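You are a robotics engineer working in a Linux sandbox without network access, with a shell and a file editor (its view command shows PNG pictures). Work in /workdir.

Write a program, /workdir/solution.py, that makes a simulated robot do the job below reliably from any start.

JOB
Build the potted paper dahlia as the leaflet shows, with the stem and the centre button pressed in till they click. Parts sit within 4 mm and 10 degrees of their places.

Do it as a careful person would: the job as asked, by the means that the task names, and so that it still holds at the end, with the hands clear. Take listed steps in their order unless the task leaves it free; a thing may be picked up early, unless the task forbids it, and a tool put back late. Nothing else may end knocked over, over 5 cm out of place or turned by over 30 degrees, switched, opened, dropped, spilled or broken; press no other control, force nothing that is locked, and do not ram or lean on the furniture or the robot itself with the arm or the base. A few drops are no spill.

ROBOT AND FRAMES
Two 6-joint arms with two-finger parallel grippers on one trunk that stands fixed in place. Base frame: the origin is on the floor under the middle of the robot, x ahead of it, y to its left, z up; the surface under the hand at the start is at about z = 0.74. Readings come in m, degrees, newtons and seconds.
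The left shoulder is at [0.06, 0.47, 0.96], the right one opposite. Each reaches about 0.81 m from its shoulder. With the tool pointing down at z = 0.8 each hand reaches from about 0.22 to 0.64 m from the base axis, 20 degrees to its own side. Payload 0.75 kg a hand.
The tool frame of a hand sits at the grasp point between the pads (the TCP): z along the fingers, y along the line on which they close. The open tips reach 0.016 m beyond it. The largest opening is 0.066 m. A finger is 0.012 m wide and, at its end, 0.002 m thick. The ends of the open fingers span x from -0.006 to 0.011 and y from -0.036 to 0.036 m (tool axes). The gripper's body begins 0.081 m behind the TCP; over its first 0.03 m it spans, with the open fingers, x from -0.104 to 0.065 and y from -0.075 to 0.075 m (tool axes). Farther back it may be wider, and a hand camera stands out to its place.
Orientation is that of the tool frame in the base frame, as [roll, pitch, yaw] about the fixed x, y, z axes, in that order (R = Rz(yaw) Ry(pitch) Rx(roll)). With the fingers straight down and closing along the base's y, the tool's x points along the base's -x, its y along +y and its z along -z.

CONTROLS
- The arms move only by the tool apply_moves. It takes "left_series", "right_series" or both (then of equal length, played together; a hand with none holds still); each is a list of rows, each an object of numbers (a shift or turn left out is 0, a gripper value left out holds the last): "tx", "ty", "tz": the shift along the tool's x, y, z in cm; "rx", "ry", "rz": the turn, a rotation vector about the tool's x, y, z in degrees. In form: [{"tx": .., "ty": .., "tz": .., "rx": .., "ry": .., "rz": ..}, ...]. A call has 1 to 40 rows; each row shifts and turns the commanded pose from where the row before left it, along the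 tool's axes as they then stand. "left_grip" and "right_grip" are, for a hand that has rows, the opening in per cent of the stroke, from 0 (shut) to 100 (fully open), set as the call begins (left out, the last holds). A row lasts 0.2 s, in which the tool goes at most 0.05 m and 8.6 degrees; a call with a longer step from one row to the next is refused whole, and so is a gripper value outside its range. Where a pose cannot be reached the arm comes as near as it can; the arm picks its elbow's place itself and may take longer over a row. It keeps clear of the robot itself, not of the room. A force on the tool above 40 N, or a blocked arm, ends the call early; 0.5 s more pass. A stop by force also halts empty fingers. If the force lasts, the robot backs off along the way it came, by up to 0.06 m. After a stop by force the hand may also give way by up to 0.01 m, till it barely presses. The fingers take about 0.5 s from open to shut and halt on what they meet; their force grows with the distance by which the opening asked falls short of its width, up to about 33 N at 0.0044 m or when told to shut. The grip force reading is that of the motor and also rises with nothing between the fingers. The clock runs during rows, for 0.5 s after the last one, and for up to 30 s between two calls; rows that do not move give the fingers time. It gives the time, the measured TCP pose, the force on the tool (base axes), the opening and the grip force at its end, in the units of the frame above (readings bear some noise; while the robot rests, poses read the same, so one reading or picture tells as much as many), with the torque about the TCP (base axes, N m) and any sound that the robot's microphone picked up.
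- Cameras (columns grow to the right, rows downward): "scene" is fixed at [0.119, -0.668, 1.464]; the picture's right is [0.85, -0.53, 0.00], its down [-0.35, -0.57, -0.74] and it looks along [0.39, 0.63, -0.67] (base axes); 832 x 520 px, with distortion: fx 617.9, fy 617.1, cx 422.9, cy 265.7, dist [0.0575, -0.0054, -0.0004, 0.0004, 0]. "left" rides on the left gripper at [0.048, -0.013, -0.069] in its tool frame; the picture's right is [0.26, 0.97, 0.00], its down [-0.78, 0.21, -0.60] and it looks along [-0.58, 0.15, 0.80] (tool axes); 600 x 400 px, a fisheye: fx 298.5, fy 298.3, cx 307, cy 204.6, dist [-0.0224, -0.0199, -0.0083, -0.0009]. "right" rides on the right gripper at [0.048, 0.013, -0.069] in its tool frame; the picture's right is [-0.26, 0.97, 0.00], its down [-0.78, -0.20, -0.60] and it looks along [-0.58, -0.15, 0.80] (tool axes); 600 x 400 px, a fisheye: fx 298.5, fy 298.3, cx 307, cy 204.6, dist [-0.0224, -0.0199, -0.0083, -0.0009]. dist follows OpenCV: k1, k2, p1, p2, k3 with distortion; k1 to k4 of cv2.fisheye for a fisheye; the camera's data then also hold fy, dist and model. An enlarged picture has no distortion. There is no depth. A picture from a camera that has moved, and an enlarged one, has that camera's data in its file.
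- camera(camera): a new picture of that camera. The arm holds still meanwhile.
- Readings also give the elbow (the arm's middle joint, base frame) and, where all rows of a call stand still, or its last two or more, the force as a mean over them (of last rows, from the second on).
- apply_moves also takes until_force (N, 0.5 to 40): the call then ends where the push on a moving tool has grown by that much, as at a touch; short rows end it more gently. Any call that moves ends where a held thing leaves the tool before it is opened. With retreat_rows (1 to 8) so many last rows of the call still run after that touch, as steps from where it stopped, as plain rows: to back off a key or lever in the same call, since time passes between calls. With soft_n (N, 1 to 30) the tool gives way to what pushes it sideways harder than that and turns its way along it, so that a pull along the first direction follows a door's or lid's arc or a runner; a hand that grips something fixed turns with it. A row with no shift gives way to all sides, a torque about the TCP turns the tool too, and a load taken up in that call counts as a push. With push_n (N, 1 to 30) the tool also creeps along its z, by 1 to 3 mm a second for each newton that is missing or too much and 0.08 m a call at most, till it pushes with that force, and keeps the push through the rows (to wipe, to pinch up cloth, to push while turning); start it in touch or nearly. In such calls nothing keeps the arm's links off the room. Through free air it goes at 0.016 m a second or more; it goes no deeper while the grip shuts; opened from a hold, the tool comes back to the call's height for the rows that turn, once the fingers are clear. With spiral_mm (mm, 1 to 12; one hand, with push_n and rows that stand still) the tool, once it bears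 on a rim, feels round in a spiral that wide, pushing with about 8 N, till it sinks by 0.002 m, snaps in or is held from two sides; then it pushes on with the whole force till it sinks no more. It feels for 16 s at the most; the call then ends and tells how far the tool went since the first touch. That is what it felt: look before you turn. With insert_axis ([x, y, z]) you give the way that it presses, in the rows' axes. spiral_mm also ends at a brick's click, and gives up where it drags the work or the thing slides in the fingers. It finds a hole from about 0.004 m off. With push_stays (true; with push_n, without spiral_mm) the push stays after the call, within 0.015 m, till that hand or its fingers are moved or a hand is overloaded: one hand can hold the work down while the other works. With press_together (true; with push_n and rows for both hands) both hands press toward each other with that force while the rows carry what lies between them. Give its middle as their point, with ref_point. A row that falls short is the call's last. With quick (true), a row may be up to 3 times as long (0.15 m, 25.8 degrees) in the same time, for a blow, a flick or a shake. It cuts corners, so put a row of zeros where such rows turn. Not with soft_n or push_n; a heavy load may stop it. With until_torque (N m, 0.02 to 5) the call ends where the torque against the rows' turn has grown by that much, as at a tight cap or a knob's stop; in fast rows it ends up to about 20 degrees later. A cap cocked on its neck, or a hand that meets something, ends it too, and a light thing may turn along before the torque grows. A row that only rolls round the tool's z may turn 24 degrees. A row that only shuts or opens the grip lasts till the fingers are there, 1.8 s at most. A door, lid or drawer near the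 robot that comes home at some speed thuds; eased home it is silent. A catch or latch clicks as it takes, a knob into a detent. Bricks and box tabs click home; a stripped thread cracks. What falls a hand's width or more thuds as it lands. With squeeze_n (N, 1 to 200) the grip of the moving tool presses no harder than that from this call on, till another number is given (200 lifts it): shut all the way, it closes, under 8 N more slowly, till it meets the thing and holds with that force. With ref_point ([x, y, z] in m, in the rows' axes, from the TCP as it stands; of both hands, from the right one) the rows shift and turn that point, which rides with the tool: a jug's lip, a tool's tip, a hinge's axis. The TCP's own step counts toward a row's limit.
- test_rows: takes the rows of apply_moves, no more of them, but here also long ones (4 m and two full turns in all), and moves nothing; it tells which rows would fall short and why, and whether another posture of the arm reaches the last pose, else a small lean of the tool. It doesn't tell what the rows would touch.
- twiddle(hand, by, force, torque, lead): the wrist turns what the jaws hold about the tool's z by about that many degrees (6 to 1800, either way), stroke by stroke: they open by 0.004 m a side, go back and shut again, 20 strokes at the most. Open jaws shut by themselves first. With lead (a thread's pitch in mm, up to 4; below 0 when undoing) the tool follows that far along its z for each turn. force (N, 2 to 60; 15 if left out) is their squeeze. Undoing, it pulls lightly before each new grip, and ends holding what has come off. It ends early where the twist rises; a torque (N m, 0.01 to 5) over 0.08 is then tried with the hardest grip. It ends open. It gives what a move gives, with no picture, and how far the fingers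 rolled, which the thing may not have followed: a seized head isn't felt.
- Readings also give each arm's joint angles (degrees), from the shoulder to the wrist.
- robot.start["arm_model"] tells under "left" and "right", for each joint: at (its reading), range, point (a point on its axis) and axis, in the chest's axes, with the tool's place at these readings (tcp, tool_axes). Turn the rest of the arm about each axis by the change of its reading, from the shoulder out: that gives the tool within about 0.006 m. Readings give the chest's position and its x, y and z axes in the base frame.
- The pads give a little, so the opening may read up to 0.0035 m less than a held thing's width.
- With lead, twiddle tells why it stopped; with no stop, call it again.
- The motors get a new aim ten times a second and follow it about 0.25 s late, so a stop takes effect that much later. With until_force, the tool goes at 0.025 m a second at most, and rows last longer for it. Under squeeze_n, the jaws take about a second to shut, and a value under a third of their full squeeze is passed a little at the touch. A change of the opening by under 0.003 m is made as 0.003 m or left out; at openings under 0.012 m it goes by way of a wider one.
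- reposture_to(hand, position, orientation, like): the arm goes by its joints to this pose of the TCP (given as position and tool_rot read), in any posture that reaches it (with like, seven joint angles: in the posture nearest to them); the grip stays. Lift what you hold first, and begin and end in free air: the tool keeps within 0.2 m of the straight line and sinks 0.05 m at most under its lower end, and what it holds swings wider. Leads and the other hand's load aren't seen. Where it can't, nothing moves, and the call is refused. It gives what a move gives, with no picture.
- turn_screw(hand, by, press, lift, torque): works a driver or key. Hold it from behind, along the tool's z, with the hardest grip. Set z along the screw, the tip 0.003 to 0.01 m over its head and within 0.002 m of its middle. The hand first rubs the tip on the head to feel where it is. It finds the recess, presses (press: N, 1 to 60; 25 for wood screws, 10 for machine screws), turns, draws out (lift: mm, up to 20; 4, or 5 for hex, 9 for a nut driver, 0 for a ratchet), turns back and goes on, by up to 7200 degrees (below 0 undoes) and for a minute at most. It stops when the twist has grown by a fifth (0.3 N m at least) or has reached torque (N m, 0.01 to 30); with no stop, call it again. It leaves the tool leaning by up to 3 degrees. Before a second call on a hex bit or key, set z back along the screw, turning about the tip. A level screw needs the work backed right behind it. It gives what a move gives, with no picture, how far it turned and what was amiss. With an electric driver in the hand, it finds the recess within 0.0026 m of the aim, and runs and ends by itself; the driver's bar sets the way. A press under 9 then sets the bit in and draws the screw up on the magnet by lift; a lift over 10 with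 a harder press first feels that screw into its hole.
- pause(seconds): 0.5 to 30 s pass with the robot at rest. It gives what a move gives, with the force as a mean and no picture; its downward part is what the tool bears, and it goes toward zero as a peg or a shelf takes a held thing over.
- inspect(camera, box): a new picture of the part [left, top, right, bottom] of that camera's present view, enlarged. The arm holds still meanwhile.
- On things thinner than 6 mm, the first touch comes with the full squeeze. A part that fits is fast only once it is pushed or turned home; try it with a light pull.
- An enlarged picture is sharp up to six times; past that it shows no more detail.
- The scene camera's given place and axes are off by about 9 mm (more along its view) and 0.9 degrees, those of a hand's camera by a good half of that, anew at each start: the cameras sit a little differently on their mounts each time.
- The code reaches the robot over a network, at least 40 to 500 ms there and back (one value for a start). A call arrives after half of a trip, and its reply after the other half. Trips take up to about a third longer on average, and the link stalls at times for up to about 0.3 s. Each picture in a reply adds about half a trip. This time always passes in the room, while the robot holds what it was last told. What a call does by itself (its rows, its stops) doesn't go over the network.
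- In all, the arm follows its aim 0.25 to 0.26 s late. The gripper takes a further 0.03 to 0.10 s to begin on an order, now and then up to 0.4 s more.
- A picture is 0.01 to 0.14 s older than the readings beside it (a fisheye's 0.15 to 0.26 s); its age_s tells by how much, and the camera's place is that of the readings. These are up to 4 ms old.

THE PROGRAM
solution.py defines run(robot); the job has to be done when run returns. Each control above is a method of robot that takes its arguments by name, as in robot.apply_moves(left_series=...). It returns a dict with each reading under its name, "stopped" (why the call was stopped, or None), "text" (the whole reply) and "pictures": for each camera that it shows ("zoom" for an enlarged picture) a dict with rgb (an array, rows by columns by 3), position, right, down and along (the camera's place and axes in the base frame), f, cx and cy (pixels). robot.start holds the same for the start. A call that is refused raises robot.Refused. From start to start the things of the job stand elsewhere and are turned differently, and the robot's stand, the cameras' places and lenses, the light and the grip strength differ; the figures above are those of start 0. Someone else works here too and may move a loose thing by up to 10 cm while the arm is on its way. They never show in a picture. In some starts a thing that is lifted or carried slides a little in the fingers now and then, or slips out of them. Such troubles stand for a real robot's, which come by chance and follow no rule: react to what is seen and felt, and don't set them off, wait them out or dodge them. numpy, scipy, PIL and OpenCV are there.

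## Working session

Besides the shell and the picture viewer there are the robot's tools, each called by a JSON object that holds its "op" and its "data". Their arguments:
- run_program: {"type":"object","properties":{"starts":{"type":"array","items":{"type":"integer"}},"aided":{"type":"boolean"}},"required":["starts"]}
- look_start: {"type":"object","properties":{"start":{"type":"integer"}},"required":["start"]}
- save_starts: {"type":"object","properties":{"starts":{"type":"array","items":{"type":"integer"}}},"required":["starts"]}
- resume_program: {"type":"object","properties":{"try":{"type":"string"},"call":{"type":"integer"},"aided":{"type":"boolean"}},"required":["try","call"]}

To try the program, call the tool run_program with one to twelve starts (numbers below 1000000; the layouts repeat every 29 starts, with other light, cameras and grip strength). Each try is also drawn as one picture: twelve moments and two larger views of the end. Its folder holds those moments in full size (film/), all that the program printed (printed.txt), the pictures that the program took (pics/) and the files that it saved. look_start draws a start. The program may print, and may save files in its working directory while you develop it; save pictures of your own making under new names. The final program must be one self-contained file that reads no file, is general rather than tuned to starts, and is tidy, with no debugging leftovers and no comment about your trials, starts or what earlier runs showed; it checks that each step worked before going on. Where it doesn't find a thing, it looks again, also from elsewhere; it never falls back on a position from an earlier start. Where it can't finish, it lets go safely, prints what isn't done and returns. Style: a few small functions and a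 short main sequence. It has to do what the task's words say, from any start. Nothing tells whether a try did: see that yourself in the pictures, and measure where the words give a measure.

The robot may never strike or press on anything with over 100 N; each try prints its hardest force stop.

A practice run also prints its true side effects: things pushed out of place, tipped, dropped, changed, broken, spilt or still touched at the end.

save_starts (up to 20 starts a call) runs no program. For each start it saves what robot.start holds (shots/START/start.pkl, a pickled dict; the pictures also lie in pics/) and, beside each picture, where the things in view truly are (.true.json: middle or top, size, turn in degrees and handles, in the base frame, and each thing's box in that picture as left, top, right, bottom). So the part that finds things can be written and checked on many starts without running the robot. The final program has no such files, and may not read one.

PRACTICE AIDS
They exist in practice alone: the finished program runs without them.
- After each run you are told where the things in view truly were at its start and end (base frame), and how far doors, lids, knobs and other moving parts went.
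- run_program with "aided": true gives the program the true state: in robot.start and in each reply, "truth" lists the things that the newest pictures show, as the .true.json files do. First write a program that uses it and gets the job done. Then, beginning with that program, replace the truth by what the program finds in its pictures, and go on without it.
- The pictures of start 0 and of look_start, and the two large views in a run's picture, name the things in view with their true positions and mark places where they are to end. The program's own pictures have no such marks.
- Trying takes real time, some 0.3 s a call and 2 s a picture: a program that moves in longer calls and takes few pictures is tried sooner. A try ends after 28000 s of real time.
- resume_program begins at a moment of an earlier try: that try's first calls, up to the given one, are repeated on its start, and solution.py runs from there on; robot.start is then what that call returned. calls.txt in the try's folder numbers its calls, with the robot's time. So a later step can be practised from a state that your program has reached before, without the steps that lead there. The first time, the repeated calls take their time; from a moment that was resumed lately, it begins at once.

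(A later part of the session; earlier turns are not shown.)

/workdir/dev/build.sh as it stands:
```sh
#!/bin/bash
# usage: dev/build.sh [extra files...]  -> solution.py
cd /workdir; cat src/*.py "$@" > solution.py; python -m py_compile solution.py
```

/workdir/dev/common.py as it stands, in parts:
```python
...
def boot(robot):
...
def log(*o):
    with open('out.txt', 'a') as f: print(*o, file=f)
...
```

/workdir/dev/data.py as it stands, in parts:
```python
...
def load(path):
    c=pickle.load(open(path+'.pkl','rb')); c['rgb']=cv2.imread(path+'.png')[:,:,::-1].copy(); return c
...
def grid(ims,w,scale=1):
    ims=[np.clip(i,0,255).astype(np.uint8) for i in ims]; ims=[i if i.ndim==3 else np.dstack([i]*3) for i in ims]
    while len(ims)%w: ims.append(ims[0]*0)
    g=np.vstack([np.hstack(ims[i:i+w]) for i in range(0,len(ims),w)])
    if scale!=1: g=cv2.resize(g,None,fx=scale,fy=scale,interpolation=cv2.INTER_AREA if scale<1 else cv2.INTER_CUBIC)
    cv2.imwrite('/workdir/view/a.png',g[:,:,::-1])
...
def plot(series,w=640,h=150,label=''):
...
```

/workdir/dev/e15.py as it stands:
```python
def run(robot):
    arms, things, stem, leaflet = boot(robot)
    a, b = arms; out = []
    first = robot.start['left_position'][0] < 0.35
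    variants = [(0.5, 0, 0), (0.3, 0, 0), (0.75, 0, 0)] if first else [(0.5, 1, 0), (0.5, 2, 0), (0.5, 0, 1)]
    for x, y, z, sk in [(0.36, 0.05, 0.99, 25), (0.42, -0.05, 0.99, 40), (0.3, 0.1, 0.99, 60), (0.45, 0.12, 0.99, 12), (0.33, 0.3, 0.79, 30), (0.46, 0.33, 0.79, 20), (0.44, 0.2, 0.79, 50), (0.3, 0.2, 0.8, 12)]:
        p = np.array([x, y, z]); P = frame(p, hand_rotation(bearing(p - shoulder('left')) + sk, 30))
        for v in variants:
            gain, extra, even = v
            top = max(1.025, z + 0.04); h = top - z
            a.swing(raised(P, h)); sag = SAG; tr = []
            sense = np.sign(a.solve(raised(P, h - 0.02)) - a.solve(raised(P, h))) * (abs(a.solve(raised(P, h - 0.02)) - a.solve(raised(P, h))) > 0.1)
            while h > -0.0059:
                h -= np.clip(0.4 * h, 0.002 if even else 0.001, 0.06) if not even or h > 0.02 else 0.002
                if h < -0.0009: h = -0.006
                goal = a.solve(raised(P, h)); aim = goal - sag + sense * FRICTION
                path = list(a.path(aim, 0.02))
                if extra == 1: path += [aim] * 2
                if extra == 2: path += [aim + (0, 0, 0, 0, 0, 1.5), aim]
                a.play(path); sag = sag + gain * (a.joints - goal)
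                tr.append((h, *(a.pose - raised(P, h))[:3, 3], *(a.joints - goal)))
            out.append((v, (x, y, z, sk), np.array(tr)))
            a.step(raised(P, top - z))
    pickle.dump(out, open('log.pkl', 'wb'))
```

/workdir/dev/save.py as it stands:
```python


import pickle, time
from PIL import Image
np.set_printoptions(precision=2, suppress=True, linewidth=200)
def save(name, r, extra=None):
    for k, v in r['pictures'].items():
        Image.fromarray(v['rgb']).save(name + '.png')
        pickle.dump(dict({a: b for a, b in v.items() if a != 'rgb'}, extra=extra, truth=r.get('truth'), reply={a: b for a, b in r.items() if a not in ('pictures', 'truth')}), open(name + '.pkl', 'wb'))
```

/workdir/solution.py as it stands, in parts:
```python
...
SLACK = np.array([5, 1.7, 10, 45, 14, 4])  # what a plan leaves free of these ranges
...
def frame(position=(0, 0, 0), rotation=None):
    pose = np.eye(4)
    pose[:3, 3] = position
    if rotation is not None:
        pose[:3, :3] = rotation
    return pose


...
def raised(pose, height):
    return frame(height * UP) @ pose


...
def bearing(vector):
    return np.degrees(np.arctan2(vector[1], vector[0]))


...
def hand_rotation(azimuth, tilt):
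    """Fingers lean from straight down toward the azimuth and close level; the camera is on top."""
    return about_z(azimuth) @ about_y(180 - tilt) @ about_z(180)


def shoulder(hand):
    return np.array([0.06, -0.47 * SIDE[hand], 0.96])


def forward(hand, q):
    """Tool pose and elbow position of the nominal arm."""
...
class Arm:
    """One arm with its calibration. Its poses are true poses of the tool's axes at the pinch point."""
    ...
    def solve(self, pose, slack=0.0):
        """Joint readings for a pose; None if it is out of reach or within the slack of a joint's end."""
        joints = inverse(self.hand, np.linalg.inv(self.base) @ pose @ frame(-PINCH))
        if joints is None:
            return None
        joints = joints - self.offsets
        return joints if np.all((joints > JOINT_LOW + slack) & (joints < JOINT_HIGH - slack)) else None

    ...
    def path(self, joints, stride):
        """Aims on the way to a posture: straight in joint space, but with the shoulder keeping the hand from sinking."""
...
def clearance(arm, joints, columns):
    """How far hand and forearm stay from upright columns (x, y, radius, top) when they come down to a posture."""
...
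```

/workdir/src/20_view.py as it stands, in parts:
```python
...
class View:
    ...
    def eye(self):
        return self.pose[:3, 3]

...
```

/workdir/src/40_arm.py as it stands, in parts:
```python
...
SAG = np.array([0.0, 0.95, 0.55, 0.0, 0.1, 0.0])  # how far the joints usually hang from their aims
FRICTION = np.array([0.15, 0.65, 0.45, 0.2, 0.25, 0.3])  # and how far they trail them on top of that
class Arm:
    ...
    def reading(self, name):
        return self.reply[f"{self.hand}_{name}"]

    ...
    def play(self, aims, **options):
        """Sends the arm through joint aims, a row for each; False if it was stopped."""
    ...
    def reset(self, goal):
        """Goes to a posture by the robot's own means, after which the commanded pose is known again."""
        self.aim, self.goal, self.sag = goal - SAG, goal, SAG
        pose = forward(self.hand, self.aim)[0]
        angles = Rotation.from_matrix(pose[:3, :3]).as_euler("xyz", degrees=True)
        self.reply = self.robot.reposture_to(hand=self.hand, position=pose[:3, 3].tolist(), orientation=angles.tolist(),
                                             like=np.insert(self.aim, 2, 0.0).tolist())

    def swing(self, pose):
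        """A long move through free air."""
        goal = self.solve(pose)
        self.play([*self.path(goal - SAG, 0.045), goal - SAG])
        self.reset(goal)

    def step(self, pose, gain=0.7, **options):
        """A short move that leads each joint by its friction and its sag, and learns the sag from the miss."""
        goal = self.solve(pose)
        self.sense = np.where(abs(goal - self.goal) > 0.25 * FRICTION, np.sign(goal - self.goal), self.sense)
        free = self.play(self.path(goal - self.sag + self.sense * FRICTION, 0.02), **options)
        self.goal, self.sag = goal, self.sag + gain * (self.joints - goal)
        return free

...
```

{"op": "run_program", "data": {"starts": [0,5]}}

```text
start 0: the program crashed; ended at 47 s after 39 calls; force stops 0; side effects: none; picture: runs/018_start0/film.png
truly, at the start (base frame, m): weighted clay pot middle [0.351, -0.052, 0.765], turned -2.0 degrees; felt soil disc middle [0.247, -0.132, 0.745], turned 86.0 degrees; stem sleeve middle [0.457, 0.013, 0.75], turned -96.0 degrees; large leaf pair middle [0.528, 0.186, 0.746], turned 98.0 degrees; stem sleeve middle [0.548, -0.19, 0.75], turned 26.0 degrees; small leaf pair middle [0.447, -0.303, 0.746], turned -60.0 degrees; stem sleeve middle [0.431, 0.137, 0.75], turned 134.0 degrees; star calyx middle [0.284, 0.098, 0.746], turned -65.0 degrees; crimson petal ring middle [0.257, 0.244, 0.745], turned 74.0 degrees; dark pink petal ring middle [0.595, -0.333, 0.746], turned -95.0 degrees; rose pink petal ring middle [0.242, -0.28, 0.748], turned -51.0 degrees; coral petal ring middle [0.43, 0.212, 0.749], turned -1.0 degrees; peach petal ring middle [0.472, -0.137, 0.749], turned 12.0 degrees; cream petal ring middle [0.376, 0.116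, 0.749], turned -10.0 degrees; stamen ring middle [0.255, -0.017, 0.745], turned -139.0 degrees; flower stem middle [0.529, 0.032, 0.858], turned 12.0 degrees
truly, at the end (base frame, m): weighted clay pot middle [0.351, -0.052, 0.765], turned -2.0 degrees; felt soil disc middle [0.247, -0.132, 0.745], turned 86.0 degrees; stem sleeve middle [0.457, 0.013, 0.75], turned -96.0 degrees; large leaf pair middle [0.528, 0.186, 0.746], turned 98.0 degrees; stem sleeve middle [0.548, -0.19, 0.75], turned 26.0 degrees; small leaf pair middle [0.447, -0.303, 0.746], turned -60.0 degrees; stem sleeve middle [0.431, 0.137, 0.75], turned 134.0 degrees; star calyx middle [0.284, 0.098, 0.746], turned -65.0 degrees; crimson petal ring middle [0.257, 0.244, 0.745], turned 74.0 degrees; dark pink petal ring middle [0.595, -0.333, 0.746], turned -95.0 degrees; rose pink petal ring middle [0.242, -0.28, 0.748], turned -51.0 degrees; coral petal ring middle [0.43, 0.212, 0.749], turned -1.0 degrees; peach petal ring middle [0.472, -0.137, 0.749], turned 12.0 degrees; cream petal ring middle [0.376, 0.116, 0.749], turned -10.0 degrees; stamen ring middle [0.255, -0.017, 0.745], turned -139.0 degrees; flower stem middle [0.529, 0.032, 0.858], turned 12.0 degrees
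Traceback (most recent call last):
  File "solution.py", line 660, in run
    a.swing(raised(P, h)); sag = SAG; tr = []
    ~~~~~~~^^^^^^^^^^^^^^
  File "solution.py", line 453, in swing
    self.play([*self.path(goal - SAG, 0.045), goal - SAG])
                          ~~~~~^~~~~
TypeError: unsupported operand type(s) for -: 'NoneType' and 'float'

start 5: the program crashed; ended at 58 s after 40 calls; force stops 0; side effects: none; picture: runs/018_start5/film.png
truly, at the start (base frame, m): weighted clay pot middle [0.341, 0.105, 0.765], turned -173.0 degrees; felt soil disc middle [0.323, -0.006, 0.745], turned -92.0 degrees; stem sleeve middle [0.469, -0.093, 0.75], turned 84.0 degrees; large leaf pair middle [0.584, 0.219, 0.746], turned -101.0 degrees; stem sleeve middle [0.437, 0.134, 0.75], turned 104.0 degrees; small leaf pair middle [0.419, -0.222, 0.746], turned -91.0 degrees; stem sleeve middle [0.456, -0.056, 0.75], turned -106.0 degrees; star calyx middle [0.251, 0.149, 0.746], turned -178.0 degrees; crimson petal ring middle [0.319, 0.284, 0.745], turned -8.0 degrees; dark pink petal ring middle [0.551, -0.22, 0.746], turned -44.0 degrees; rose pink petal ring middle [0.29, -0.117, 0.748], turned -59.0 degrees; coral petal ring middle [0.488, 0.288, 0.749], turned -179.0 degrees; peach petal ring middle [0.585, -0.055, 0.749], turned 100.0 degrees; cream petal ring middle [0.485, 0.003, 0.749], turned -1.0 degrees; stamen ring middle [0.426, 0.09, 0.745], turned -169.0 degrees; flower stem middle [0.569, 0.046, 0.858], turned 9.0 degrees
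truly, at the end (base frame, m): weighted clay pot middle [0.341, 0.105, 0.765], turned -173.0 degrees; felt soil disc middle [0.323, -0.006, 0.745], turned -92.0 degrees; stem sleeve middle [0.469, -0.093, 0.75], turned 84.0 degrees; large leaf pair middle [0.584, 0.219, 0.746], turned -101.0 degrees; stem sleeve middle [0.437, 0.134, 0.75], turned 104.0 degrees; small leaf pair middle [0.419, -0.222, 0.746], turned -91.0 degrees; stem sleeve middle [0.456, -0.056, 0.75], turned -106.0 degrees; star calyx middle [0.251, 0.149, 0.746], turned -178.0 degrees; crimson petal ring middle [0.319, 0.284, 0.745], turned -8.0 degrees; dark pink petal ring middle [0.551, -0.22, 0.746], turned -44.0 degrees; rose pink petal ring middle [0.29, -0.117, 0.748], turned -59.0 degrees; coral petal ring middle [0.488, 0.288, 0.749], turned -179.0 degrees; peach petal ring middle [0.585, -0.055, 0.749], turned 100.0 degrees; cream petal ring middle [0.485, 0.003, 0.749], turned -1.0 degrees; stamen ring middle [0.426, 0.09, 0.745], turned -169.0 degrees; flower stem middle [0.569, 0.046, 0.858], turned 9.0 degrees
Traceback (most recent call last):
  File "solution.py", line 660, in run
    a.swing(raised(P, h)); sag = SAG; tr = []
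    ~~~~~~~^^^^^^^^^^^^^^
  File "solution.py", line 453, in swing
    self.play([*self.path(goal - SAG, 0.045), goal - SAG])
                          ~~~~~^~~~~
TypeError: unsupported operand type(s) for -: 'NoneType' and 'float'
```

```bash
cd /workdir && sed -i 's/(0.42, -0.05, 0.99, 40)/(0.40, -0.02, 0.99, 35)/; s/(0.3, 0.2, 0.8, 12)/(0.35, 0.2, 0.8, 12)/' dev/e15.py && dev/build.sh dev/save.py dev/common.py dev/e15.py && python - <<'E'
import pickle
from solution import *
class R: start=pickle.load(open('shots/0/start.pkl','rb'))
a=Arm(R,'left')
for x, y, z, sk in [(0.36, 0.05, 0.99, 25), (0.40, -0.02, 0.99, 35), (0.3, 0.1, 0.99, 60), (0.45, 0.12, 0.99, 12), (0.33, 0.3, 0.79, 30), (0.46, 0.33, 0.79, 20), (0.44, 0.2, 0.79, 50), (0.35, 0.2, 0.8, 12)]:
    p = np.array([x, y, z]); P = frame(p, hand_rotation(bearing(p - shoulder('left')) + sk, 30)); print(a.solve(P,SLACK),a.solve(raised(P,1.03-z),SLACK), clearance(a,a.solve(P),np.array([[9,9,0,0.]]))>0)
E
```

```text
[  60.56   13.58   87.92  -18.69   53.69 -141.09] [  60.56   12.51   81.71  -17.24   60.61 -143.76] True
[  62.06   32.95   57.31  -21.09   67.88 -133.98] [  62.06   33.71   48.33  -20.13   75.58 -137.02] True
[ 70.36   9.18  94.09 -30.6   70.22 -97.76] [  70.36    7.91   88.05  -29.5    76.55 -101.58] True
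[  44.91   13.29   88.34   -9.78   49.64 -160.56] [  44.91   12.2    82.15   -8.9    56.82 -162.03] True
[ 45.34   8.48 145.87 -82.33  20.18 -59.1 ] [  45.34  -23.28  121.24  -22.96   61.24 -129.41] True
None [  25.68   -5.65  104.61  -15.79   54.74 -147.47] True
[ 46.94  29.01 106.97 -45.6   37.97 -83.2 ] [  46.94    9.35   86.11  -27.64   71.37 -112.54] True
None [  47.27  -11.77  111.01  -10.24   52.21 -159.46] True
```

```bash
cd /workdir && sed -i 's/(0.46, 0.33, 0.79, 20)/(0.55, 0.33, 0.79, 35)/; s/(0.35, 0.2, 0.8, 12)/(0.35, 0.2, 0.8, 45)/; s/(0.33, 0.3, 0.79, 30)/(0.33, 0.3, 0.79, 55)/' dev/e15.py && dev/build.sh dev/save.py dev/common.py dev/e15.py && python - <<'E'
import pickle
from solution import *
class R: start=pickle.load(open('shots/0/start.pkl','rb'))
a=Arm(R,'left')
for x, y, z, sk in [(0.33, 0.3, 0.79, 55), (0.55, 0.33, 0.79, 35), (0.35, 0.2, 0.8, 45)]:
    p = np.array([x, y, z]); P = frame(p, hand_rotation(bearing(p - shoulder('left')) + sk, 30)); print(a.solve(P,SLACK),a.solve(raised(P,1.03-z),SLACK), clearance(a,a.solve(P),np.array([[9,9,0,0.]]))>0)
E
```

```text
[ 50.8   12.93 137.72 -57.86  34.51 -56.09] [ 50.8  -15.7  114.77 -29.94  73.98 -99.73] True
[  24.14   31.8   101.52  -42.01   30.75 -103.14] [  24.14   13.45   80.39  -22.17   65.07 -131.14] True
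[ 56.1   17.92 125.05 -53.79  31.76 -76.38] [  56.1    -4.96  103.84  -27.53   66.77 -114.04] True
```

{"op": "run_program", "data": {"starts": [0,5]}}

```text
start 0: the program ran to its end; ended at 374 s after 339 calls; force stops 0; side effects: none; picture: runs/019_start0/film.png
truly, at the start (base frame, m): weighted clay pot middle [0.351, -0.052, 0.765], turned -2.0 degrees; felt soil disc middle [0.247, -0.132, 0.745], turned 86.0 degrees; stem sleeve middle [0.457, 0.013, 0.75], turned -96.0 degrees; large leaf pair middle [0.528, 0.186, 0.746], turned 98.0 degrees; stem sleeve middle [0.548, -0.19, 0.75], turned 26.0 degrees; small leaf pair middle [0.447, -0.303, 0.746], turned -60.0 degrees; stem sleeve middle [0.431, 0.137, 0.75], turned 134.0 degrees; star calyx middle [0.284, 0.098, 0.746], turned -65.0 degrees; crimson petal ring middle [0.257, 0.244, 0.745], turned 74.0 degrees; dark pink petal ring middle [0.595, -0.333, 0.746], turned -95.0 degrees; rose pink petal ring middle [0.242, -0.28, 0.748], turned -51.0 degrees; coral petal ring middle [0.43, 0.212, 0.749], turned -1.0 degrees; peach petal ring middle [0.472, -0.137, 0.749], turned 12.0 degrees; cream petal ring middle [0.376, 0.116, 0.749], turned -10.0 degrees; stamen ring middle [0.255, -0.017, 0.745], turned -139.0 degrees; flower stem middle [0.529, 0.032, 0.858], turned 12.0 degrees
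truly, at the end (base frame, m): weighted clay pot middle [0.351, -0.052, 0.765], turned -2.0 degrees; felt soil disc middle [0.247, -0.132, 0.745], turned 86.0 degrees; stem sleeve middle [0.457, 0.013, 0.75], turned -96.0 degrees; large leaf pair middle [0.528, 0.186, 0.746], turned 98.0 degrees; stem sleeve middle [0.548, -0.19, 0.75], turned 26.0 degrees; small leaf pair middle [0.447, -0.303, 0.746], turned -60.0 degrees; stem sleeve middle [0.431, 0.137, 0.75], turned 134.0 degrees; star calyx middle [0.284, 0.098, 0.746], turned -65.0 degrees; crimson petal ring middle [0.257, 0.244, 0.745], turned 74.0 degrees; dark pink petal ring middle [0.595, -0.333, 0.746], turned -95.0 degrees; rose pink petal ring middle [0.242, -0.28, 0.748], turned -51.0 degrees; coral petal ring middle [0.43, 0.212, 0.749], turned -1.0 degrees; peach petal ring middle [0.472, -0.137, 0.749], turned 12.0 degrees; cream petal ring middle [0.376, 0.116, 0.749], turned -10.0 degrees; stamen ring middle [0.255, -0.017, 0.745], turned -139.0 degrees; flower stem middle [0.529, 0.032, 0.858], turned 12.0 degrees

start 5: the program ran to its end; ended at 472 s after 347 calls; force stops 0; side effects: none; picture: runs/019_start5/film.png
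truly, at the start (base frame, m): weighted clay pot middle [0.341, 0.105, 0.765], turned -173.0 degrees; felt soil disc middle [0.323, -0.006, 0.745], turned -92.0 degrees; stem sleeve middle [0.469, -0.093, 0.75], turned 84.0 degrees; large leaf pair middle [0.584, 0.219, 0.746], turned -101.0 degrees; stem sleeve middle [0.437, 0.134, 0.75], turned 104.0 degrees; small leaf pair middle [0.419, -0.222, 0.746], turned -91.0 degrees; stem sleeve middle [0.456, -0.056, 0.75], turned -106.0 degrees; star calyx middle [0.251, 0.149, 0.746], turned -178.0 degrees; crimson petal ring middle [0.319, 0.284, 0.745], turned -8.0 degrees; dark pink petal ring middle [0.551, -0.22, 0.746], turned -44.0 degrees; rose pink petal ring middle [0.29, -0.117, 0.748], turned -59.0 degrees; coral petal ring middle [0.488, 0.288, 0.749], turned -179.0 degrees; peach petal ring middle [0.585, -0.055, 0.749], turned 100.0 degrees; cream petal ring middle [0.485, 0.003, 0.749], turned -1.0 degrees; stamen ring middle [0.426, 0.09, 0.745], turned -169.0 degrees; flower stem middle [0.569, 0.046, 0.858], turned 9.0 degrees
truly, at the end (base frame, m): weighted clay pot middle [0.341, 0.105, 0.765], turned -173.0 degrees; felt soil disc middle [0.323, -0.006, 0.745], turned -92.0 degrees; stem sleeve middle [0.469, -0.093, 0.75], turned 84.0 degrees; large leaf pair middle [0.584, 0.219, 0.746], turned -101.0 degrees; stem sleeve middle [0.437, 0.134, 0.75], turned 104.0 degrees; small leaf pair middle [0.419, -0.222, 0.746], turned -91.0 degrees; stem sleeve middle [0.456, -0.056, 0.75], turned -106.0 degrees; star calyx middle [0.251, 0.149, 0.746], turned -178.0 degrees; crimson petal ring middle [0.319, 0.284, 0.745], turned -8.0 degrees; dark pink petal ring middle [0.551, -0.22, 0.746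], turned -44.0 degrees; rose pink petal ring middle [0.29, -0.117, 0.748], turned -59.0 degrees; coral petal ring middle [0.488, 0.288, 0.749], turned -179.0 degrees; peach petal ring middle [0.585, -0.055, 0.749], turned 100.0 degrees; cream petal ring middle [0.485, 0.003, 0.749], turned -1.0 degrees; stamen ring middle [0.426, 0.09, 0.745], turned -169.0 degrees; flower stem middle [0.569, 0.046, 0.858], turned 9.0 degrees
```

```bash
cd /workdir && python - <<'E'
import pickle, numpy as np
np.set_printoptions(precision=2, suppress=True, linewidth=200)
out=pickle.load(open('runs/019_start0/log.pkl','rb'))+pickle.load(open('runs/019_start5/log.pkl','rb'))
V=[]
for v,_,_ in out:
    if v not in V: V.append(v)
for v in V:
    for name,sel in (('thread',lambda z:z>0.9),('table',lambda z:z<0.9)):
        T=[t for w,p,t in out if w==v and sel(p[2])]
        lat=lambda t:np.hypot(t[:,1],t[:,2])*1000
        print(v,name,'steps',len(T[0]),'lat rms last 7',np.sqrt(np.mean([lat(t)[-7:]**2 for t in T],0)),'max last4',max(lat(t)[-4:].max() for t in T).round(2),'z',np.mean([t[-5:,3] for t in T],0)*1000,'zsd',np.std([t[-4:,3] for t in T]).round(5)*1000)
print(out[0][2][:,0]*1000)
E
```

```text
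(0.5, 0, 0) thread steps 9 lat rms last 7 [0.96 0.51 0.45 0.37 0.47 0.93 1.29] max last4 2.15 z [-0.27 -0.21 -0.06 -0.08  0.48] zsd 0.63
(0.5, 0, 0) table steps 13 lat rms last 7 [1.3  1.52 1.21 1.45 0.87 1.51 1.39] max last4 2.7 z [-0.62 -0.29 -0.79 -0.63 -0.41] zsd 0.75
(0.3, 0, 0) thread steps 9 lat rms last 7 [0.81 0.54 0.53 0.56 0.72 0.62 0.56] max last4 1.17 z [ 1.03  0.67 -0.06  0.15  0.87] zsd 0.74
(0.3, 0, 0) table steps 13 lat rms last 7 [0.83 0.67 0.66 0.94 0.99 1.61 1.83] max last4 2.37 z [ 0.01 -0.12 -0.32 -1.76 -0.95] zsd 0.74
(0.75, 0, 0) thread steps 9 lat rms last 7 [0.51 0.56 0.45 0.69 0.64 1.21 0.71] max last4 2.15 z [-0.75 -0.14 -0.28 -0.6   2.79] zsd 2.0799999999999996
(0.75, 0, 0) table steps 13 lat rms last 7 [1.48 0.91 1.03 2.06 1.82 0.98 0.91] max last4 3.3 z [-0.24 -0.31 -0.92 -0.69  0.29] zsd 0.86
(0.5, 1, 0) thread steps 9 lat rms last 7 [0.71 1.06 0.83 0.52 0.98 0.93 0.73] max last4 1.73 z [ 0.87 -0.74 -0.97 -0.9   1.12] zsd 1.41
(0.5, 1, 0) table steps 13 lat rms last 7 [0.55 0.75 0.64 0.68 0.87 1.08 1.27] max last4 1.56 z [ 0.21 -0.2  -0.44 -0.1  -0.4 ] zsd 0.64
(0.5, 2, 0) thread steps 9 lat rms last 7 [0.66 0.42 0.26 0.53 0.7  0.45 0.88] max last4 1.4 z [-0.6  -0.65 -0.5   0.19  2.16] zsd 1.2899999999999998
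(0.5, 2, 0) table steps 13 lat rms last 7 [0.6  0.73 1.02 0.76 0.94 0.67 0.73] max last4 1.33 z [-0.41 -0.53 -0.26 -0.09 -0.12] zsd 0.7
(0.5, 0, 1) thread steps 10 lat rms last 7 [0.59 0.32 0.36 0.84 0.51 0.79 0.69] max last4 1.66 z [ 0.57  0.87 -0.02  0.07  1.89] zsd 1.31
(0.5, 0, 1) table steps 14 lat rms last 7 [0.62 1.36 0.66 0.65 1.15 1.69 1.39] max last4 2.54 z [-0.04 -0.22 -0.25 -0.87 -0.38] zsd 0.78
[24.   14.4   8.64  5.18  3.11  1.87  0.87 -0.13 -6.  ]
```

```bash
cd /workdir && python - <<'E'
import pickle, numpy as np
np.set_printoptions(precision=2, suppress=True, linewidth=200, formatter={'float':lambda x:'%5.2f'%x})
out=pickle.load(open('runs/019_start0/log.pkl','rb'))
for i in (0,1,4,16,19):
    v,p,t=out[i]; print(v,p)
    for r in t[-9:]: print('  %5.1f'%(r[0]*1000), r[1:4]*1000, r[4:])
E
```

```text
(0.5, 0, 0) (0.36, 0.05, 0.99, 25)
   24.0 [ 0.89  0.60  0.26] [-0.14 -0.08  0.09  0.03 -0.14  0.45]
   14.4 [ 0.39  0.97  0.84] [-0.15 -0.17  0.08  0.16  0.01 -0.07]
    8.6 [ 1.10  0.11  0.80] [-0.17  0.04 -0.22  0.20  0.09 -0.12]
    5.2 [ 0.49  0.26  0.73] [-0.11  0.03 -0.22  0.20  0.24 -0.15]
    3.1 [-0.21  0.38 -0.80] [-0.05 -0.02  0.14  0.14 -0.08 -0.24]
    1.9 [-0.04 -0.09 -0.56] [ 0.13  0.02  0.14 -0.41 -0.13  0.34]
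    0.9 [-0.04 -0.07  0.13] [ 0.15  0.01  0.02 -0.44  0.03  0.25]
   -0.1 [-0.77 -1.44 -0.13] [ 0.18  0.05  0.02 -0.13 -0.21  0.03]
   -6.0 [-1.49 -1.54  0.34] [ 0.15 -0.06  0.05  0.21 -0.23 -0.47]
(0.3, 0, 0) (0.36, 0.05, 0.99, 25)
   24.0 [ 0.57 -1.01 -3.39] [ 0.03  0.41  0.03 -0.13 -0.25  0.19]
   14.4 [-0.65  0.03 -1.41] [ 0.04  0.09  0.07  0.08  0.05  0.03]
    8.6 [-0.10 -0.82  2.10] [ 0.03 -0.03 -0.34  0.12  0.22 -0.03]
    5.2 [-0.50 -0.29  1.75] [ 0.04 -0.14 -0.11  0.09  0.12  0.03]
    3.1 [-0.60 -0.48  1.23] [ 0.05 -0.12 -0.04  0.11  0.00 -0.03]
    1.9 [-0.30 -0.68  0.98] [ 0.00 -0.07 -0.07  0.17 -0.06 -0.01]
    0.9 [-0.50 -0.04 -0.84] [-0.01 -0.06  0.24  0.14 -0.26 -0.01]
   -0.1 [-0.40 -0.04 -0.04] [-0.02 -0.08  0.11  0.18 -0.12 -0.08]
   -6.0 [-0.18 -0.34  1.84] [-0.03 -0.15 -0.12  0.22  0.06 -0.09]
(0.3, 0, 0) (0.4, -0.02, 0.99, 35)
   24.0 [-1.02 -1.17  2.01] [ 0.05 -0.26  0.12  0.23 -0.31  0.10]
   14.4 [-0.71  0.11  1.73] [ 0.07 -0.15 -0.06 -0.02  0.17  0.44]
    8.6 [-0.61 -0.71  2.91] [ 0.06 -0.13 -0.28  0.08  0.14  0.01]
    5.2 [-0.52 -0.65  1.84] [ 0.04 -0.05 -0.26  0.11  0.15 -0.23]
    3.1 [-0.32 -0.53  0.91] [ 0.02 -0.05 -0.07  0.10 -0.03 -0.18]
    1.9 [-0.52 -0.39  0.23] [ 0.06 -0.04  0.04 -0.01 -0.05 -0.06]
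    0.9 [-0.62 -0.19  0.33] [ 0.06 -0.10  0.12 -0.01 -0.07 -0.05]
   -0.1 [-0.41 -0.32  1.35] [ 0.04 -0.17  0.09  0.01 -0.12 -0.11]
   -6.0 [ 0.20  0.17  0.09] [-0.00 -0.10  0.20 -0.11 -0.19  0.07]
(0.3, 0, 0) (0.55, 0.33, 0.79, 35)
   24.8 [-0.33 -0.46  0.20] [ 0.01 -0.09  0.09  0.15 -0.13 -0.18]
   14.9 [ 0.52 -0.85  0.31] [-0.01  0.02 -0.14  0.34 -0.07 -0.47]
    8.9 [ 0.16 -0.62  0.43] [ 0.01 -0.02 -0.11  0.32  0.05 -0.44]
    5.4 [-0.17 -0.53  0.20] [-0.00 -0.05  0.01  0.28 -0.07 -0.47]
    3.2 [-0.29 -0.42 -0.06] [-0.01 -0.04  0.05  0.24 -0.11 -0.42]
    1.9 [-0.29 -0.12 -0.08] [-0.02 -0.06  0.14  0.01 -0.18  0.14]
    0.9 [-0.18 -0.35  0.23] [-0.01 -0.12  0.21 -0.13 -0.30  0.62]
   -0.1 [-0.66  0.43 -2.12] [ 0.00  0.20  0.16 -0.38 -0.18  0.59]
   -6.0 [-0.82  1.08 -0.83] [-0.01  0.03  0.14 -0.22  0.10  0.12]
(0.3, 0, 0) (0.44, 0.2, 0.79, 50)
   24.8 [ 0.31 -0.12  0.88] [ 0.00 -0.03 -0.16  0.13  0.22 -0.13]
   14.9 [-0.06  0.05  0.09] [ 0.01 -0.00 -0.02  0.04  0.07 -0.06]
    8.9 [ 0.10  0.12 -0.18] [ 0.01  0.09 -0.13  0.09  0.19 -0.10]
    5.4 [ 0.18 -0.06  0.60] [ 0.01 -0.01 -0.16  0.21  0.23 -0.33]
    3.2 [-0.04  0.08  0.23] [ 0.04  0.05 -0.18  0.20  0.32 -0.28]
    1.9 [-0.11 -0.75 -0.65] [ 0.01 -0.01  0.22 -0.35 -0.51  0.63]
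    0.9 [-0.62 -0.05 -0.65] [-0.02 -0.14  0.48 -0.48 -0.66  0.51]
   -0.1 [-1.92  0.62 -2.09] [-0.01  0.01  0.39  0.16 -0.40 -0.23]
   -6.0 [-1.96  1.34 -0.99] [ 0.02 -0.09  0.33  0.23 -0.00 -0.23]
```

```bash
cd /workdir && cat > dev/e16.py <<'E'
def run(robot):
    arms, things, stem, leaflet = boot(robot)
    a = arms[0]; out = {}
    p = np.array([0.42, 0.1, 1.0]); P = frame(p, hand_rotation(bearing(p - shoulder('left')) + 30, 30))
    def go(mode, aim):
        if mode == 'rows': a.play([aim])
        else: a.reset(aim + SAG)
    for mode in ('rows', 'repo'):
        for name, d in (('j5', np.eye(6)[4] * 0.08), ('j4', np.eye(6)[3] * 0.08), ('j1', np.eye(6)[0] * 0.03), ('down', None)):
            a.swing(raised(P, 0.03)); a.swing(P); q = a.aim; L = []
            for n in range(24):
                go(mode, q + d * n if d is not None else a.solve(raised(P, -0.001 * n)) - SAG)
                L.append((a.reply['time'], a.aim.copy(), a.joints, a.reading('joint angles')))
            out[mode, name] = L
    pickle.dump(out, open('log.pkl', 'wb'))
E
dev/build.sh dev/save.py dev/common.py dev/e16.py
```

```text
(no output)
```

{"op": "run_program", "data": {"starts": [0]}}

```text
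start 0: the program ran to its end; ended at 209 s after 227 calls; force stops 0; side effects: none; picture: runs/020_start0/film.png
truly, at the start (base frame, m): weighted clay pot middle [0.351, -0.052, 0.765], turned -2.0 degrees; felt soil disc middle [0.247, -0.132, 0.745], turned 86.0 degrees; stem sleeve middle [0.457, 0.013, 0.75], turned -96.0 degrees; large leaf pair middle [0.528, 0.186, 0.746], turned 98.0 degrees; stem sleeve middle [0.548, -0.19, 0.75], turned 26.0 degrees; small leaf pair middle [0.447, -0.303, 0.746], turned -60.0 degrees; stem sleeve middle [0.431, 0.137, 0.75], turned 134.0 degrees; star calyx middle [0.284, 0.098, 0.746], turned -65.0 degrees; crimson petal ring middle [0.257, 0.244, 0.745], turned 74.0 degrees; dark pink petal ring middle [0.595, -0.333, 0.746], turned -95.0 degrees; rose pink petal ring middle [0.242, -0.28, 0.748], turned -51.0 degrees; coral petal ring middle [0.43, 0.212, 0.749], turned -1.0 degrees; peach petal ring middle [0.472, -0.137, 0.749], turned 12.0 degrees; cream petal ring middle [0.376, 0.116, 0.749], turned -10.0 degrees; stamen ring middle [0.255, -0.017, 0.745], turned -139.0 degrees; flower stem middle [0.529, 0.032, 0.858], turned 12.0 degrees
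truly, at the end (base frame, m): weighted clay pot middle [0.351, -0.052, 0.765], turned -2.0 degrees; felt soil disc middle [0.247, -0.132, 0.745], turned 86.0 degrees; stem sleeve middle [0.457, 0.013, 0.75], turned -96.0 degrees; large leaf pair middle [0.528, 0.186, 0.746], turned 98.0 degrees; stem sleeve middle [0.548, -0.19, 0.75], turned 26.0 degrees; small leaf pair middle [0.447, -0.303, 0.746], turned -60.0 degrees; stem sleeve middle [0.431, 0.137, 0.75], turned 134.0 degrees; star calyx middle [0.284, 0.098, 0.746], turned -65.0 degrees; crimson petal ring middle [0.257, 0.244, 0.745], turned 74.0 degrees; dark pink petal ring middle [0.595, -0.333, 0.746], turned -95.0 degrees; rose pink petal ring middle [0.242, -0.28, 0.748], turned -51.0 degrees; coral petal ring middle [0.43, 0.212, 0.749], turned -1.0 degrees; peach petal ring middle [0.472, -0.137, 0.749], turned 12.0 degrees; cream petal ring middle [0.376, 0.116, 0.749], turned -10.0 degrees; stamen ring middle [0.255, -0.017, 0.745], turned -139.0 degrees; flower stem middle [0.529, 0.032, 0.858], turned 12.0 degrees
```

```bash
cd /workdir && python - <<'E'
import sys; sys.path.insert(0,'dev')
from data import *
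from solution import *
out=pickle.load(open('runs/020_start0/log.pkl','rb')); ims=[]
for k,L in out.items():
    A=np.array([l[1] for l in L]); Q=np.array([l[2] for l in L]); print(k,'dt',np.diff([l[0] for l in L]).mean(), L[0][3])
    E=np.array([(forward('left',q)[0]-forward('left',a)[0])[:3,3]*1000 for q,a in zip(Q,A)])
    ims+=[plot(list((Q-A).T[:3]),w=500,h=120,label=str(k)+' lag123'),plot(list((Q-A).T[3:]),w=500,h=120,label='lag456'),plot(list((E-E.mean(0)).T),w=500,h=120,label='xyz')]
grid(ims,3)
E
```

```text
('rows', 'j5') dt 0.8695652173913042 [52.8, 13.7, 0.0, 84.1, -21.3, 59.6, -135.4]
('rows', 'j4') dt 0.8739130434782609 [52.8, 13.9, 0.0, 84.1, -21.2, 59.5, -135.3]
('rows', 'j1') dt 0.8521739130434787 [52.9, 13.9, 0.0, 84.3, -21.1, 59.5, -135.8]
('rows', 'down') dt 0.8521739130434787 [52.9, 13.9, 0.0, 84.4, -21.5, 59.4, -135.0]
('repo', 'j5') dt 0.852173913043478 [52.9, 14.2, 0.0, 84.4, -21.5, 59.3, -135.1]
('repo', 'j4') dt 0.852173913043478 [52.9, 14.1, 0.0, 84.5, -21.4, 59.4, -135.0]
('repo', 'j1') dt 0.852173913043478 [52.9, 14.0, 0.0, 84.5, -21.0, 59.2, -135.6]
('repo', 'down') dt 0.8478260869565217 [52.8, 14.0, 0.0, 84.3, -21.3, 59.4, -135.5]
```

View /workdir/view/a.png

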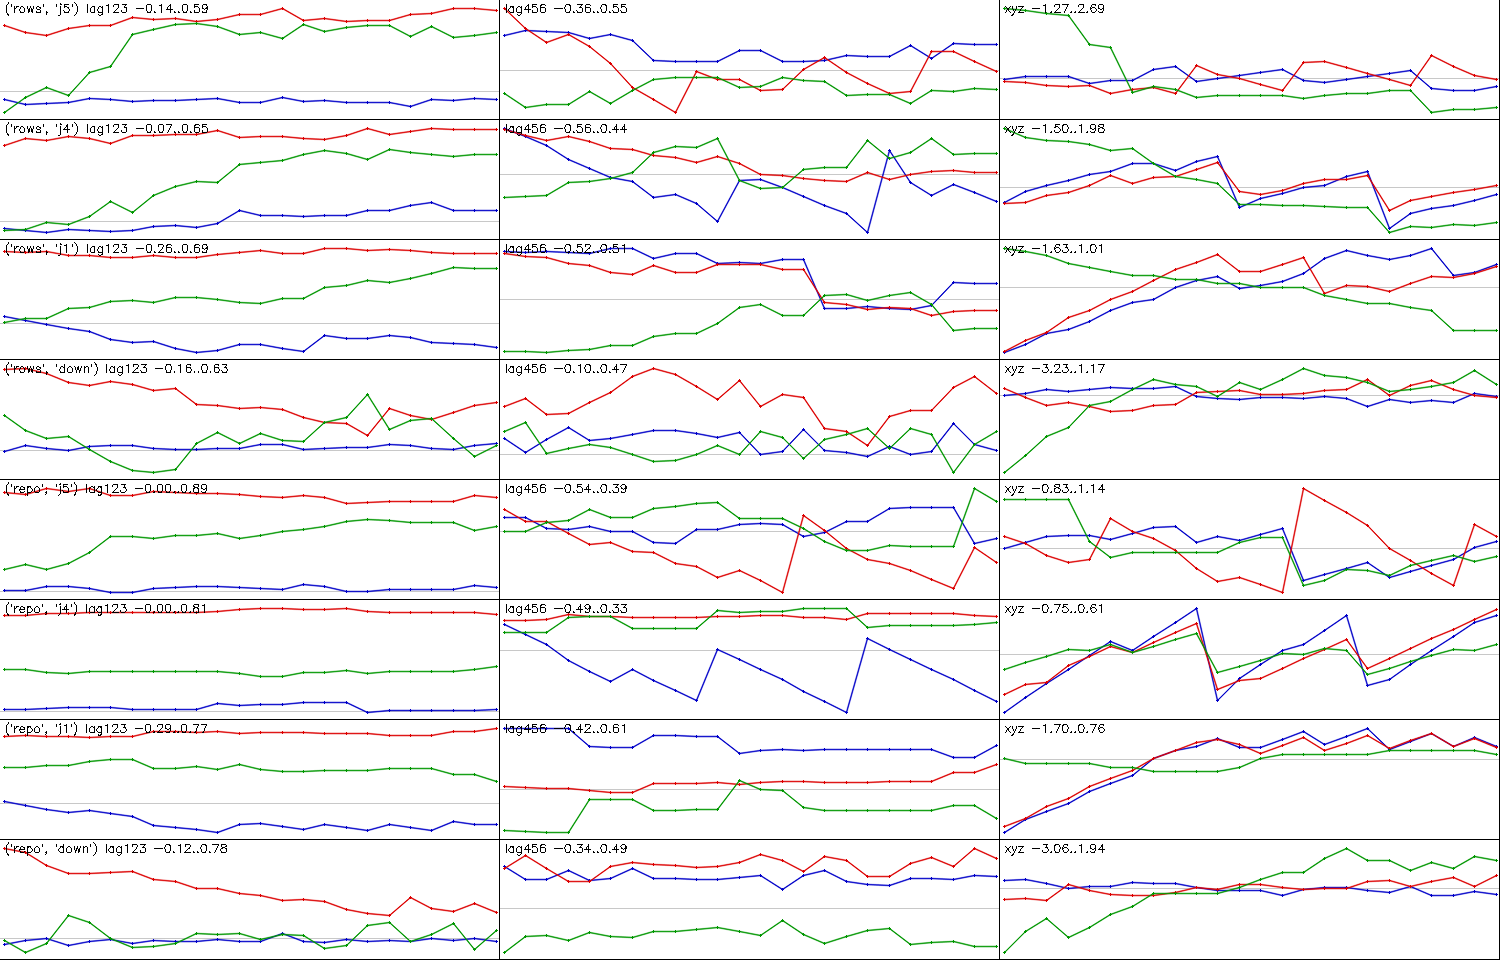

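```bash
cd /workdir
cat > dev/e15.py <<'E'
def run(robot):
    arms, things, stem, leaflet = boot(robot)
    a, b = arms; out = []
    first = robot.start['left_position'][0] < 0.35
    variants = [(0.5, 0, 0), (0.3, 0, 0), (0.5, 2, 0)] if first else [(0.5, 3, 0), (0.7, 2, 0), (0.5, 0, 1)]
    for x, y, z, sk in [(0.36, 0.05, 0.99, 25), (0.40, -0.02, 0.99, 35), (0.3, 0.1, 0.99, 60), (0.45, 0.12, 0.99, 12), (0.33, 0.3, 0.79, 55), (0.55, 0.33, 0.79, 35), (0.44, 0.2, 0.79, 50), (0.35, 0.2, 0.8, 45)]:
        p = np.array([x, y, z]); P = frame(p, hand_rotation(bearing(p - shoulder('left')) + sk, 30))
        for v in variants:
            gain, extra, even = v
            top = max(1.025, z + 0.04); h = top - z
            a.swing(raised(P, h)); off = np.zeros(3); tr = []
            d = a.solve(raised(P, 0)) - a.solve(raised(P, 0.02)); sense = np.clip(d / 0.3, -1, 1)
            while h > -0.0059:
                h -= np.clip(0.4 * h, 0.002 if even else 0.001, 0.06) if not even or h > 0.02 else 0.002
                if h < -0.0009: h = -0.006
                goal = a.solve(raised(P, h)); aim = a.solve(frame(-off) @ raised(P, h)) - SAG + sense * FRICTION
                path = list(a.path(aim, 0.02))
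                if extra == 2: path += [aim + (0, 0, 0, 0, 0, 1.5), aim]
                if extra == 3 and h < 0.03: a.reset(aim + SAG)
                else: a.play(path)
                miss = (a.pose - raised(P, h))[:3, 3]; off = off + gain * miss
                tr.append((h, *miss, *(a.joints - goal)))
            out.append((v, (x, y, z, sk), np.array(tr)))
            a.step(raised(P, top - z))
    pickle.dump(out, open('log.pkl', 'wb'))
E
dev/build.sh dev/save.py dev/common.py dev/e15.py; cat > dev/t11.py <<'E'
import pickle, numpy as np, sys
np.set_printoptions(precision=2, suppress=True, linewidth=200)
out=pickle.load(open(f'runs/{sys.argv[1]}_start0/log.pkl','rb'))+pickle.load(open(f'runs/{sys.argv[1]}_start5/log.pkl','rb'))
V=[]
for v,_,_ in out:
    if v not in V: V.append(v)
for v in V:
    for name,sel in (('thread',lambda z:z>0.9),('table',lambda z:z<0.9)):
        T=[t for w,p,t in out if w==v and sel(p[2])]
        lat=lambda t:np.hypot(t[:,1],t[:,2])*1000
        print(v,name,'lat rms last 7',np.sqrt(np.mean([lat(t)[-7:]**2 for t in T],0)),'max last4',max(lat(t)[-4:].max() for t in T).round(2),'z',np.mean([t[-5:,3] for t in T],0)*1000,'zsd %.2f'%(np.std([t[-4:,3] for t in T])*1000))
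E
```

```text
(no output)
```

{"op": "run_program", "data": {"starts": [0,5]}}

```text
start 0: the program ran to its end; ended at 408 s after 339 calls; force stops 0; side effects: none; picture: runs/021_start0/film.png
truly, at the start (base frame, m): weighted clay pot middle [0.351, -0.052, 0.765], turned -2.0 degrees; felt soil disc middle [0.247, -0.132, 0.745], turned 86.0 degrees; stem sleeve middle [0.457, 0.013, 0.75], turned -96.0 degrees; large leaf pair middle [0.528, 0.186, 0.746], turned 98.0 degrees; stem sleeve middle [0.548, -0.19, 0.75], turned 26.0 degrees; small leaf pair middle [0.447, -0.303, 0.746], turned -60.0 degrees; stem sleeve middle [0.431, 0.137, 0.75], turned 134.0 degrees; star calyx middle [0.284, 0.098, 0.746], turned -65.0 degrees; crimson petal ring middle [0.257, 0.244, 0.745], turned 74.0 degrees; dark pink petal ring middle [0.595, -0.333, 0.746], turned -95.0 degrees; rose pink petal ring middle [0.242, -0.28, 0.748], turned -51.0 degrees; coral petal ring middle [0.43, 0.212, 0.749], turned -1.0 degrees; peach petal ring middle [0.472, -0.137, 0.749], turned 12.0 degrees; cream petal ring middle [0.376, 0.116, 0.749], turned -10.0 degrees; stamen ring middle [0.255, -0.017, 0.745], turned -139.0 degrees; flower stem middle [0.529, 0.032, 0.858], turned 12.0 degrees
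truly, at the end (base frame, m): weighted clay pot middle [0.351, -0.052, 0.765], turned -2.0 degrees; felt soil disc middle [0.247, -0.132, 0.745], turned 86.0 degrees; stem sleeve middle [0.457, 0.013, 0.75], turned -96.0 degrees; large leaf pair middle [0.528, 0.186, 0.746], turned 98.0 degrees; stem sleeve middle [0.548, -0.19, 0.75], turned 26.0 degrees; small leaf pair middle [0.447, -0.303, 0.746], turned -60.0 degrees; stem sleeve middle [0.431, 0.137, 0.75], turned 134.0 degrees; star calyx middle [0.284, 0.098, 0.746], turned -65.0 degrees; crimson petal ring middle [0.257, 0.244, 0.745], turned 74.0 degrees; dark pink petal ring middle [0.595, -0.333, 0.746], turned -95.0 degrees; rose pink petal ring middle [0.242, -0.28, 0.748], turned -51.0 degrees; coral petal ring middle [0.43, 0.212, 0.749], turned -1.0 degrees; peach petal ring middle [0.472, -0.137, 0.749], turned 12.0 degrees; cream petal ring middle [0.376, 0.116, 0.749], turned -10.0 degrees; stamen ring middle [0.255, -0.017, 0.745], turned -139.0 degrees; flower stem middle [0.529, 0.032, 0.858], turned 12.0 degrees

start 5: the program ran to its end; ended at 442 s after 347 calls; force stops 0; side effects: none; picture: runs/021_start5/film.png
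truly, at the start (base frame, m): weighted clay pot middle [0.341, 0.105, 0.765], turned -173.0 degrees; felt soil disc middle [0.323, -0.006, 0.745], turned -92.0 degrees; stem sleeve middle [0.469, -0.093, 0.75], turned 84.0 degrees; large leaf pair middle [0.584, 0.219, 0.746], turned -101.0 degrees; stem sleeve middle [0.437, 0.134, 0.75], turned 104.0 degrees; small leaf pair middle [0.419, -0.222, 0.746], turned -91.0 degrees; stem sleeve middle [0.456, -0.056, 0.75], turned -106.0 degrees; star calyx middle [0.251, 0.149, 0.746], turned -178.0 degrees; crimson petal ring middle [0.319, 0.284, 0.745], turned -8.0 degrees; dark pink petal ring middle [0.551, -0.22, 0.746], turned -44.0 degrees; rose pink petal ring middle [0.29, -0.117, 0.748], turned -59.0 degrees; coral petal ring middle [0.488, 0.288, 0.749], turned -179.0 degrees; peach petal ring middle [0.585, -0.055, 0.749], turned 100.0 degrees; cream petal ring middle [0.485, 0.003, 0.749], turned -1.0 degrees; stamen ring middle [0.426, 0.09, 0.745], turned -169.0 degrees; flower stem middle [0.569, 0.046, 0.858], turned 9.0 degrees
truly, at the end (base frame, m): weighted clay pot middle [0.341, 0.105, 0.765], turned -173.0 degrees; felt soil disc middle [0.323, -0.006, 0.745], turned -92.0 degrees; stem sleeve middle [0.469, -0.093, 0.75], turned 84.0 degrees; large leaf pair middle [0.584, 0.219, 0.746], turned -101.0 degrees; stem sleeve middle [0.437, 0.134, 0.75], turned 104.0 degrees; small leaf pair middle [0.419, -0.222, 0.746], turned -91.0 degrees; stem sleeve middle [0.456, -0.056, 0.75], turned -106.0 degrees; star calyx middle [0.251, 0.149, 0.746], turned -178.0 degrees; crimson petal ring middle [0.319, 0.284, 0.745], turned -8.0 degrees; dark pink petal ring middle [0.551, -0.22, 0.746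], turned -44.0 degrees; rose pink petal ring middle [0.29, -0.117, 0.748], turned -59.0 degrees; coral petal ring middle [0.488, 0.288, 0.749], turned -179.0 degrees; peach petal ring middle [0.585, -0.055, 0.749], turned 100.0 degrees; cream petal ring middle [0.485, 0.003, 0.749], turned -1.0 degrees; stamen ring middle [0.426, 0.09, 0.745], turned -169.0 degrees; flower stem middle [0.569, 0.046, 0.858], turned 9.0 degrees
```

```bash
cd /workdir && python dev/t11.py 021
```

```text
(0.5, 0, 0) thread lat rms last 7 [0.75 0.59 0.33 0.53 0.55 0.49 0.85] max last4 1.25 z [ 0.16 -0.45 -0.38 -0.24  1.32] zsd 1.03
(0.5, 0, 0) table lat rms last 7 [0.53 0.31 0.53 0.68 0.85 1.24 1.56] max last4 1.94 z [-0.79 -0.42 -0.12 -1.12 -0.61] zsd 0.57
(0.3, 0, 0) thread lat rms last 7 [0.91 0.91 0.79 0.76 0.68 0.51 0.36] max last4 0.92 z [0.62 0.11 0.08 0.31 0.39] zsd 1.02
(0.3, 0, 0) table lat rms last 7 [0.74 0.55 0.59 0.47 0.63 0.37 0.42] max last4 0.98 z [-0.33 -0.15  0.05 -0.11 -0.17] zsd 0.31
(0.5, 2, 0) thread lat rms last 7 [0.34 0.55 0.49 0.68 0.57 0.66 0.67] max last4 1.27 z [0.23 0.33 0.32 0.02 0.52] zsd 0.89
(0.5, 2, 0) table lat rms last 7 [0.67 0.79 0.76 1.33 1.19 1.05 1.29] max last4 2.16 z [-0.55 -0.67 -0.4  -0.38 -0.15] zsd 0.53
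(0.5, 3, 0) thread lat rms last 7 [0.77 0.67 0.58 0.59 0.63 0.72 0.69] max last4 1.24 z [-0.85 -0.71 -0.03 -0.13  1.32] zsd 1.31
(0.5, 3, 0) table lat rms last 7 [0.42 0.51 0.79 1.09 1.36 1.7  1.25] max last4 3.09 z [-0.06 -0.24 -0.37 -0.52 -0.43] zsd 0.48
(0.7, 2, 0) thread lat rms last 7 [0.61 0.4  0.65 0.57 0.67 0.63 0.89] max last4 1.15 z [ 0.58 -0.1  -0.45 -0.27  1.55] zsd 1.13
(0.7, 2, 0) table lat rms last 7 [1.55 1.38 1.06 1.43 0.7  1.   2.11] max last4 3.66 z [-0.05 -0.87  0.09  0.27  1.17] zsd 1.07
(0.5, 0, 1) thread lat rms last 7 [0.81 0.81 0.63 0.75 0.4  0.4  0.45] max last4 1.06 z [0.15 0.18 0.59 0.61 0.58] zsd 0.55
(0.5, 0, 1) table lat rms last 7 [0.76 1.   1.19 1.62 1.71 1.64 1.17] max last4 3.02 z [-0.53 -0.46 -0.56 -0.64  0.07] zsd 0.76
```

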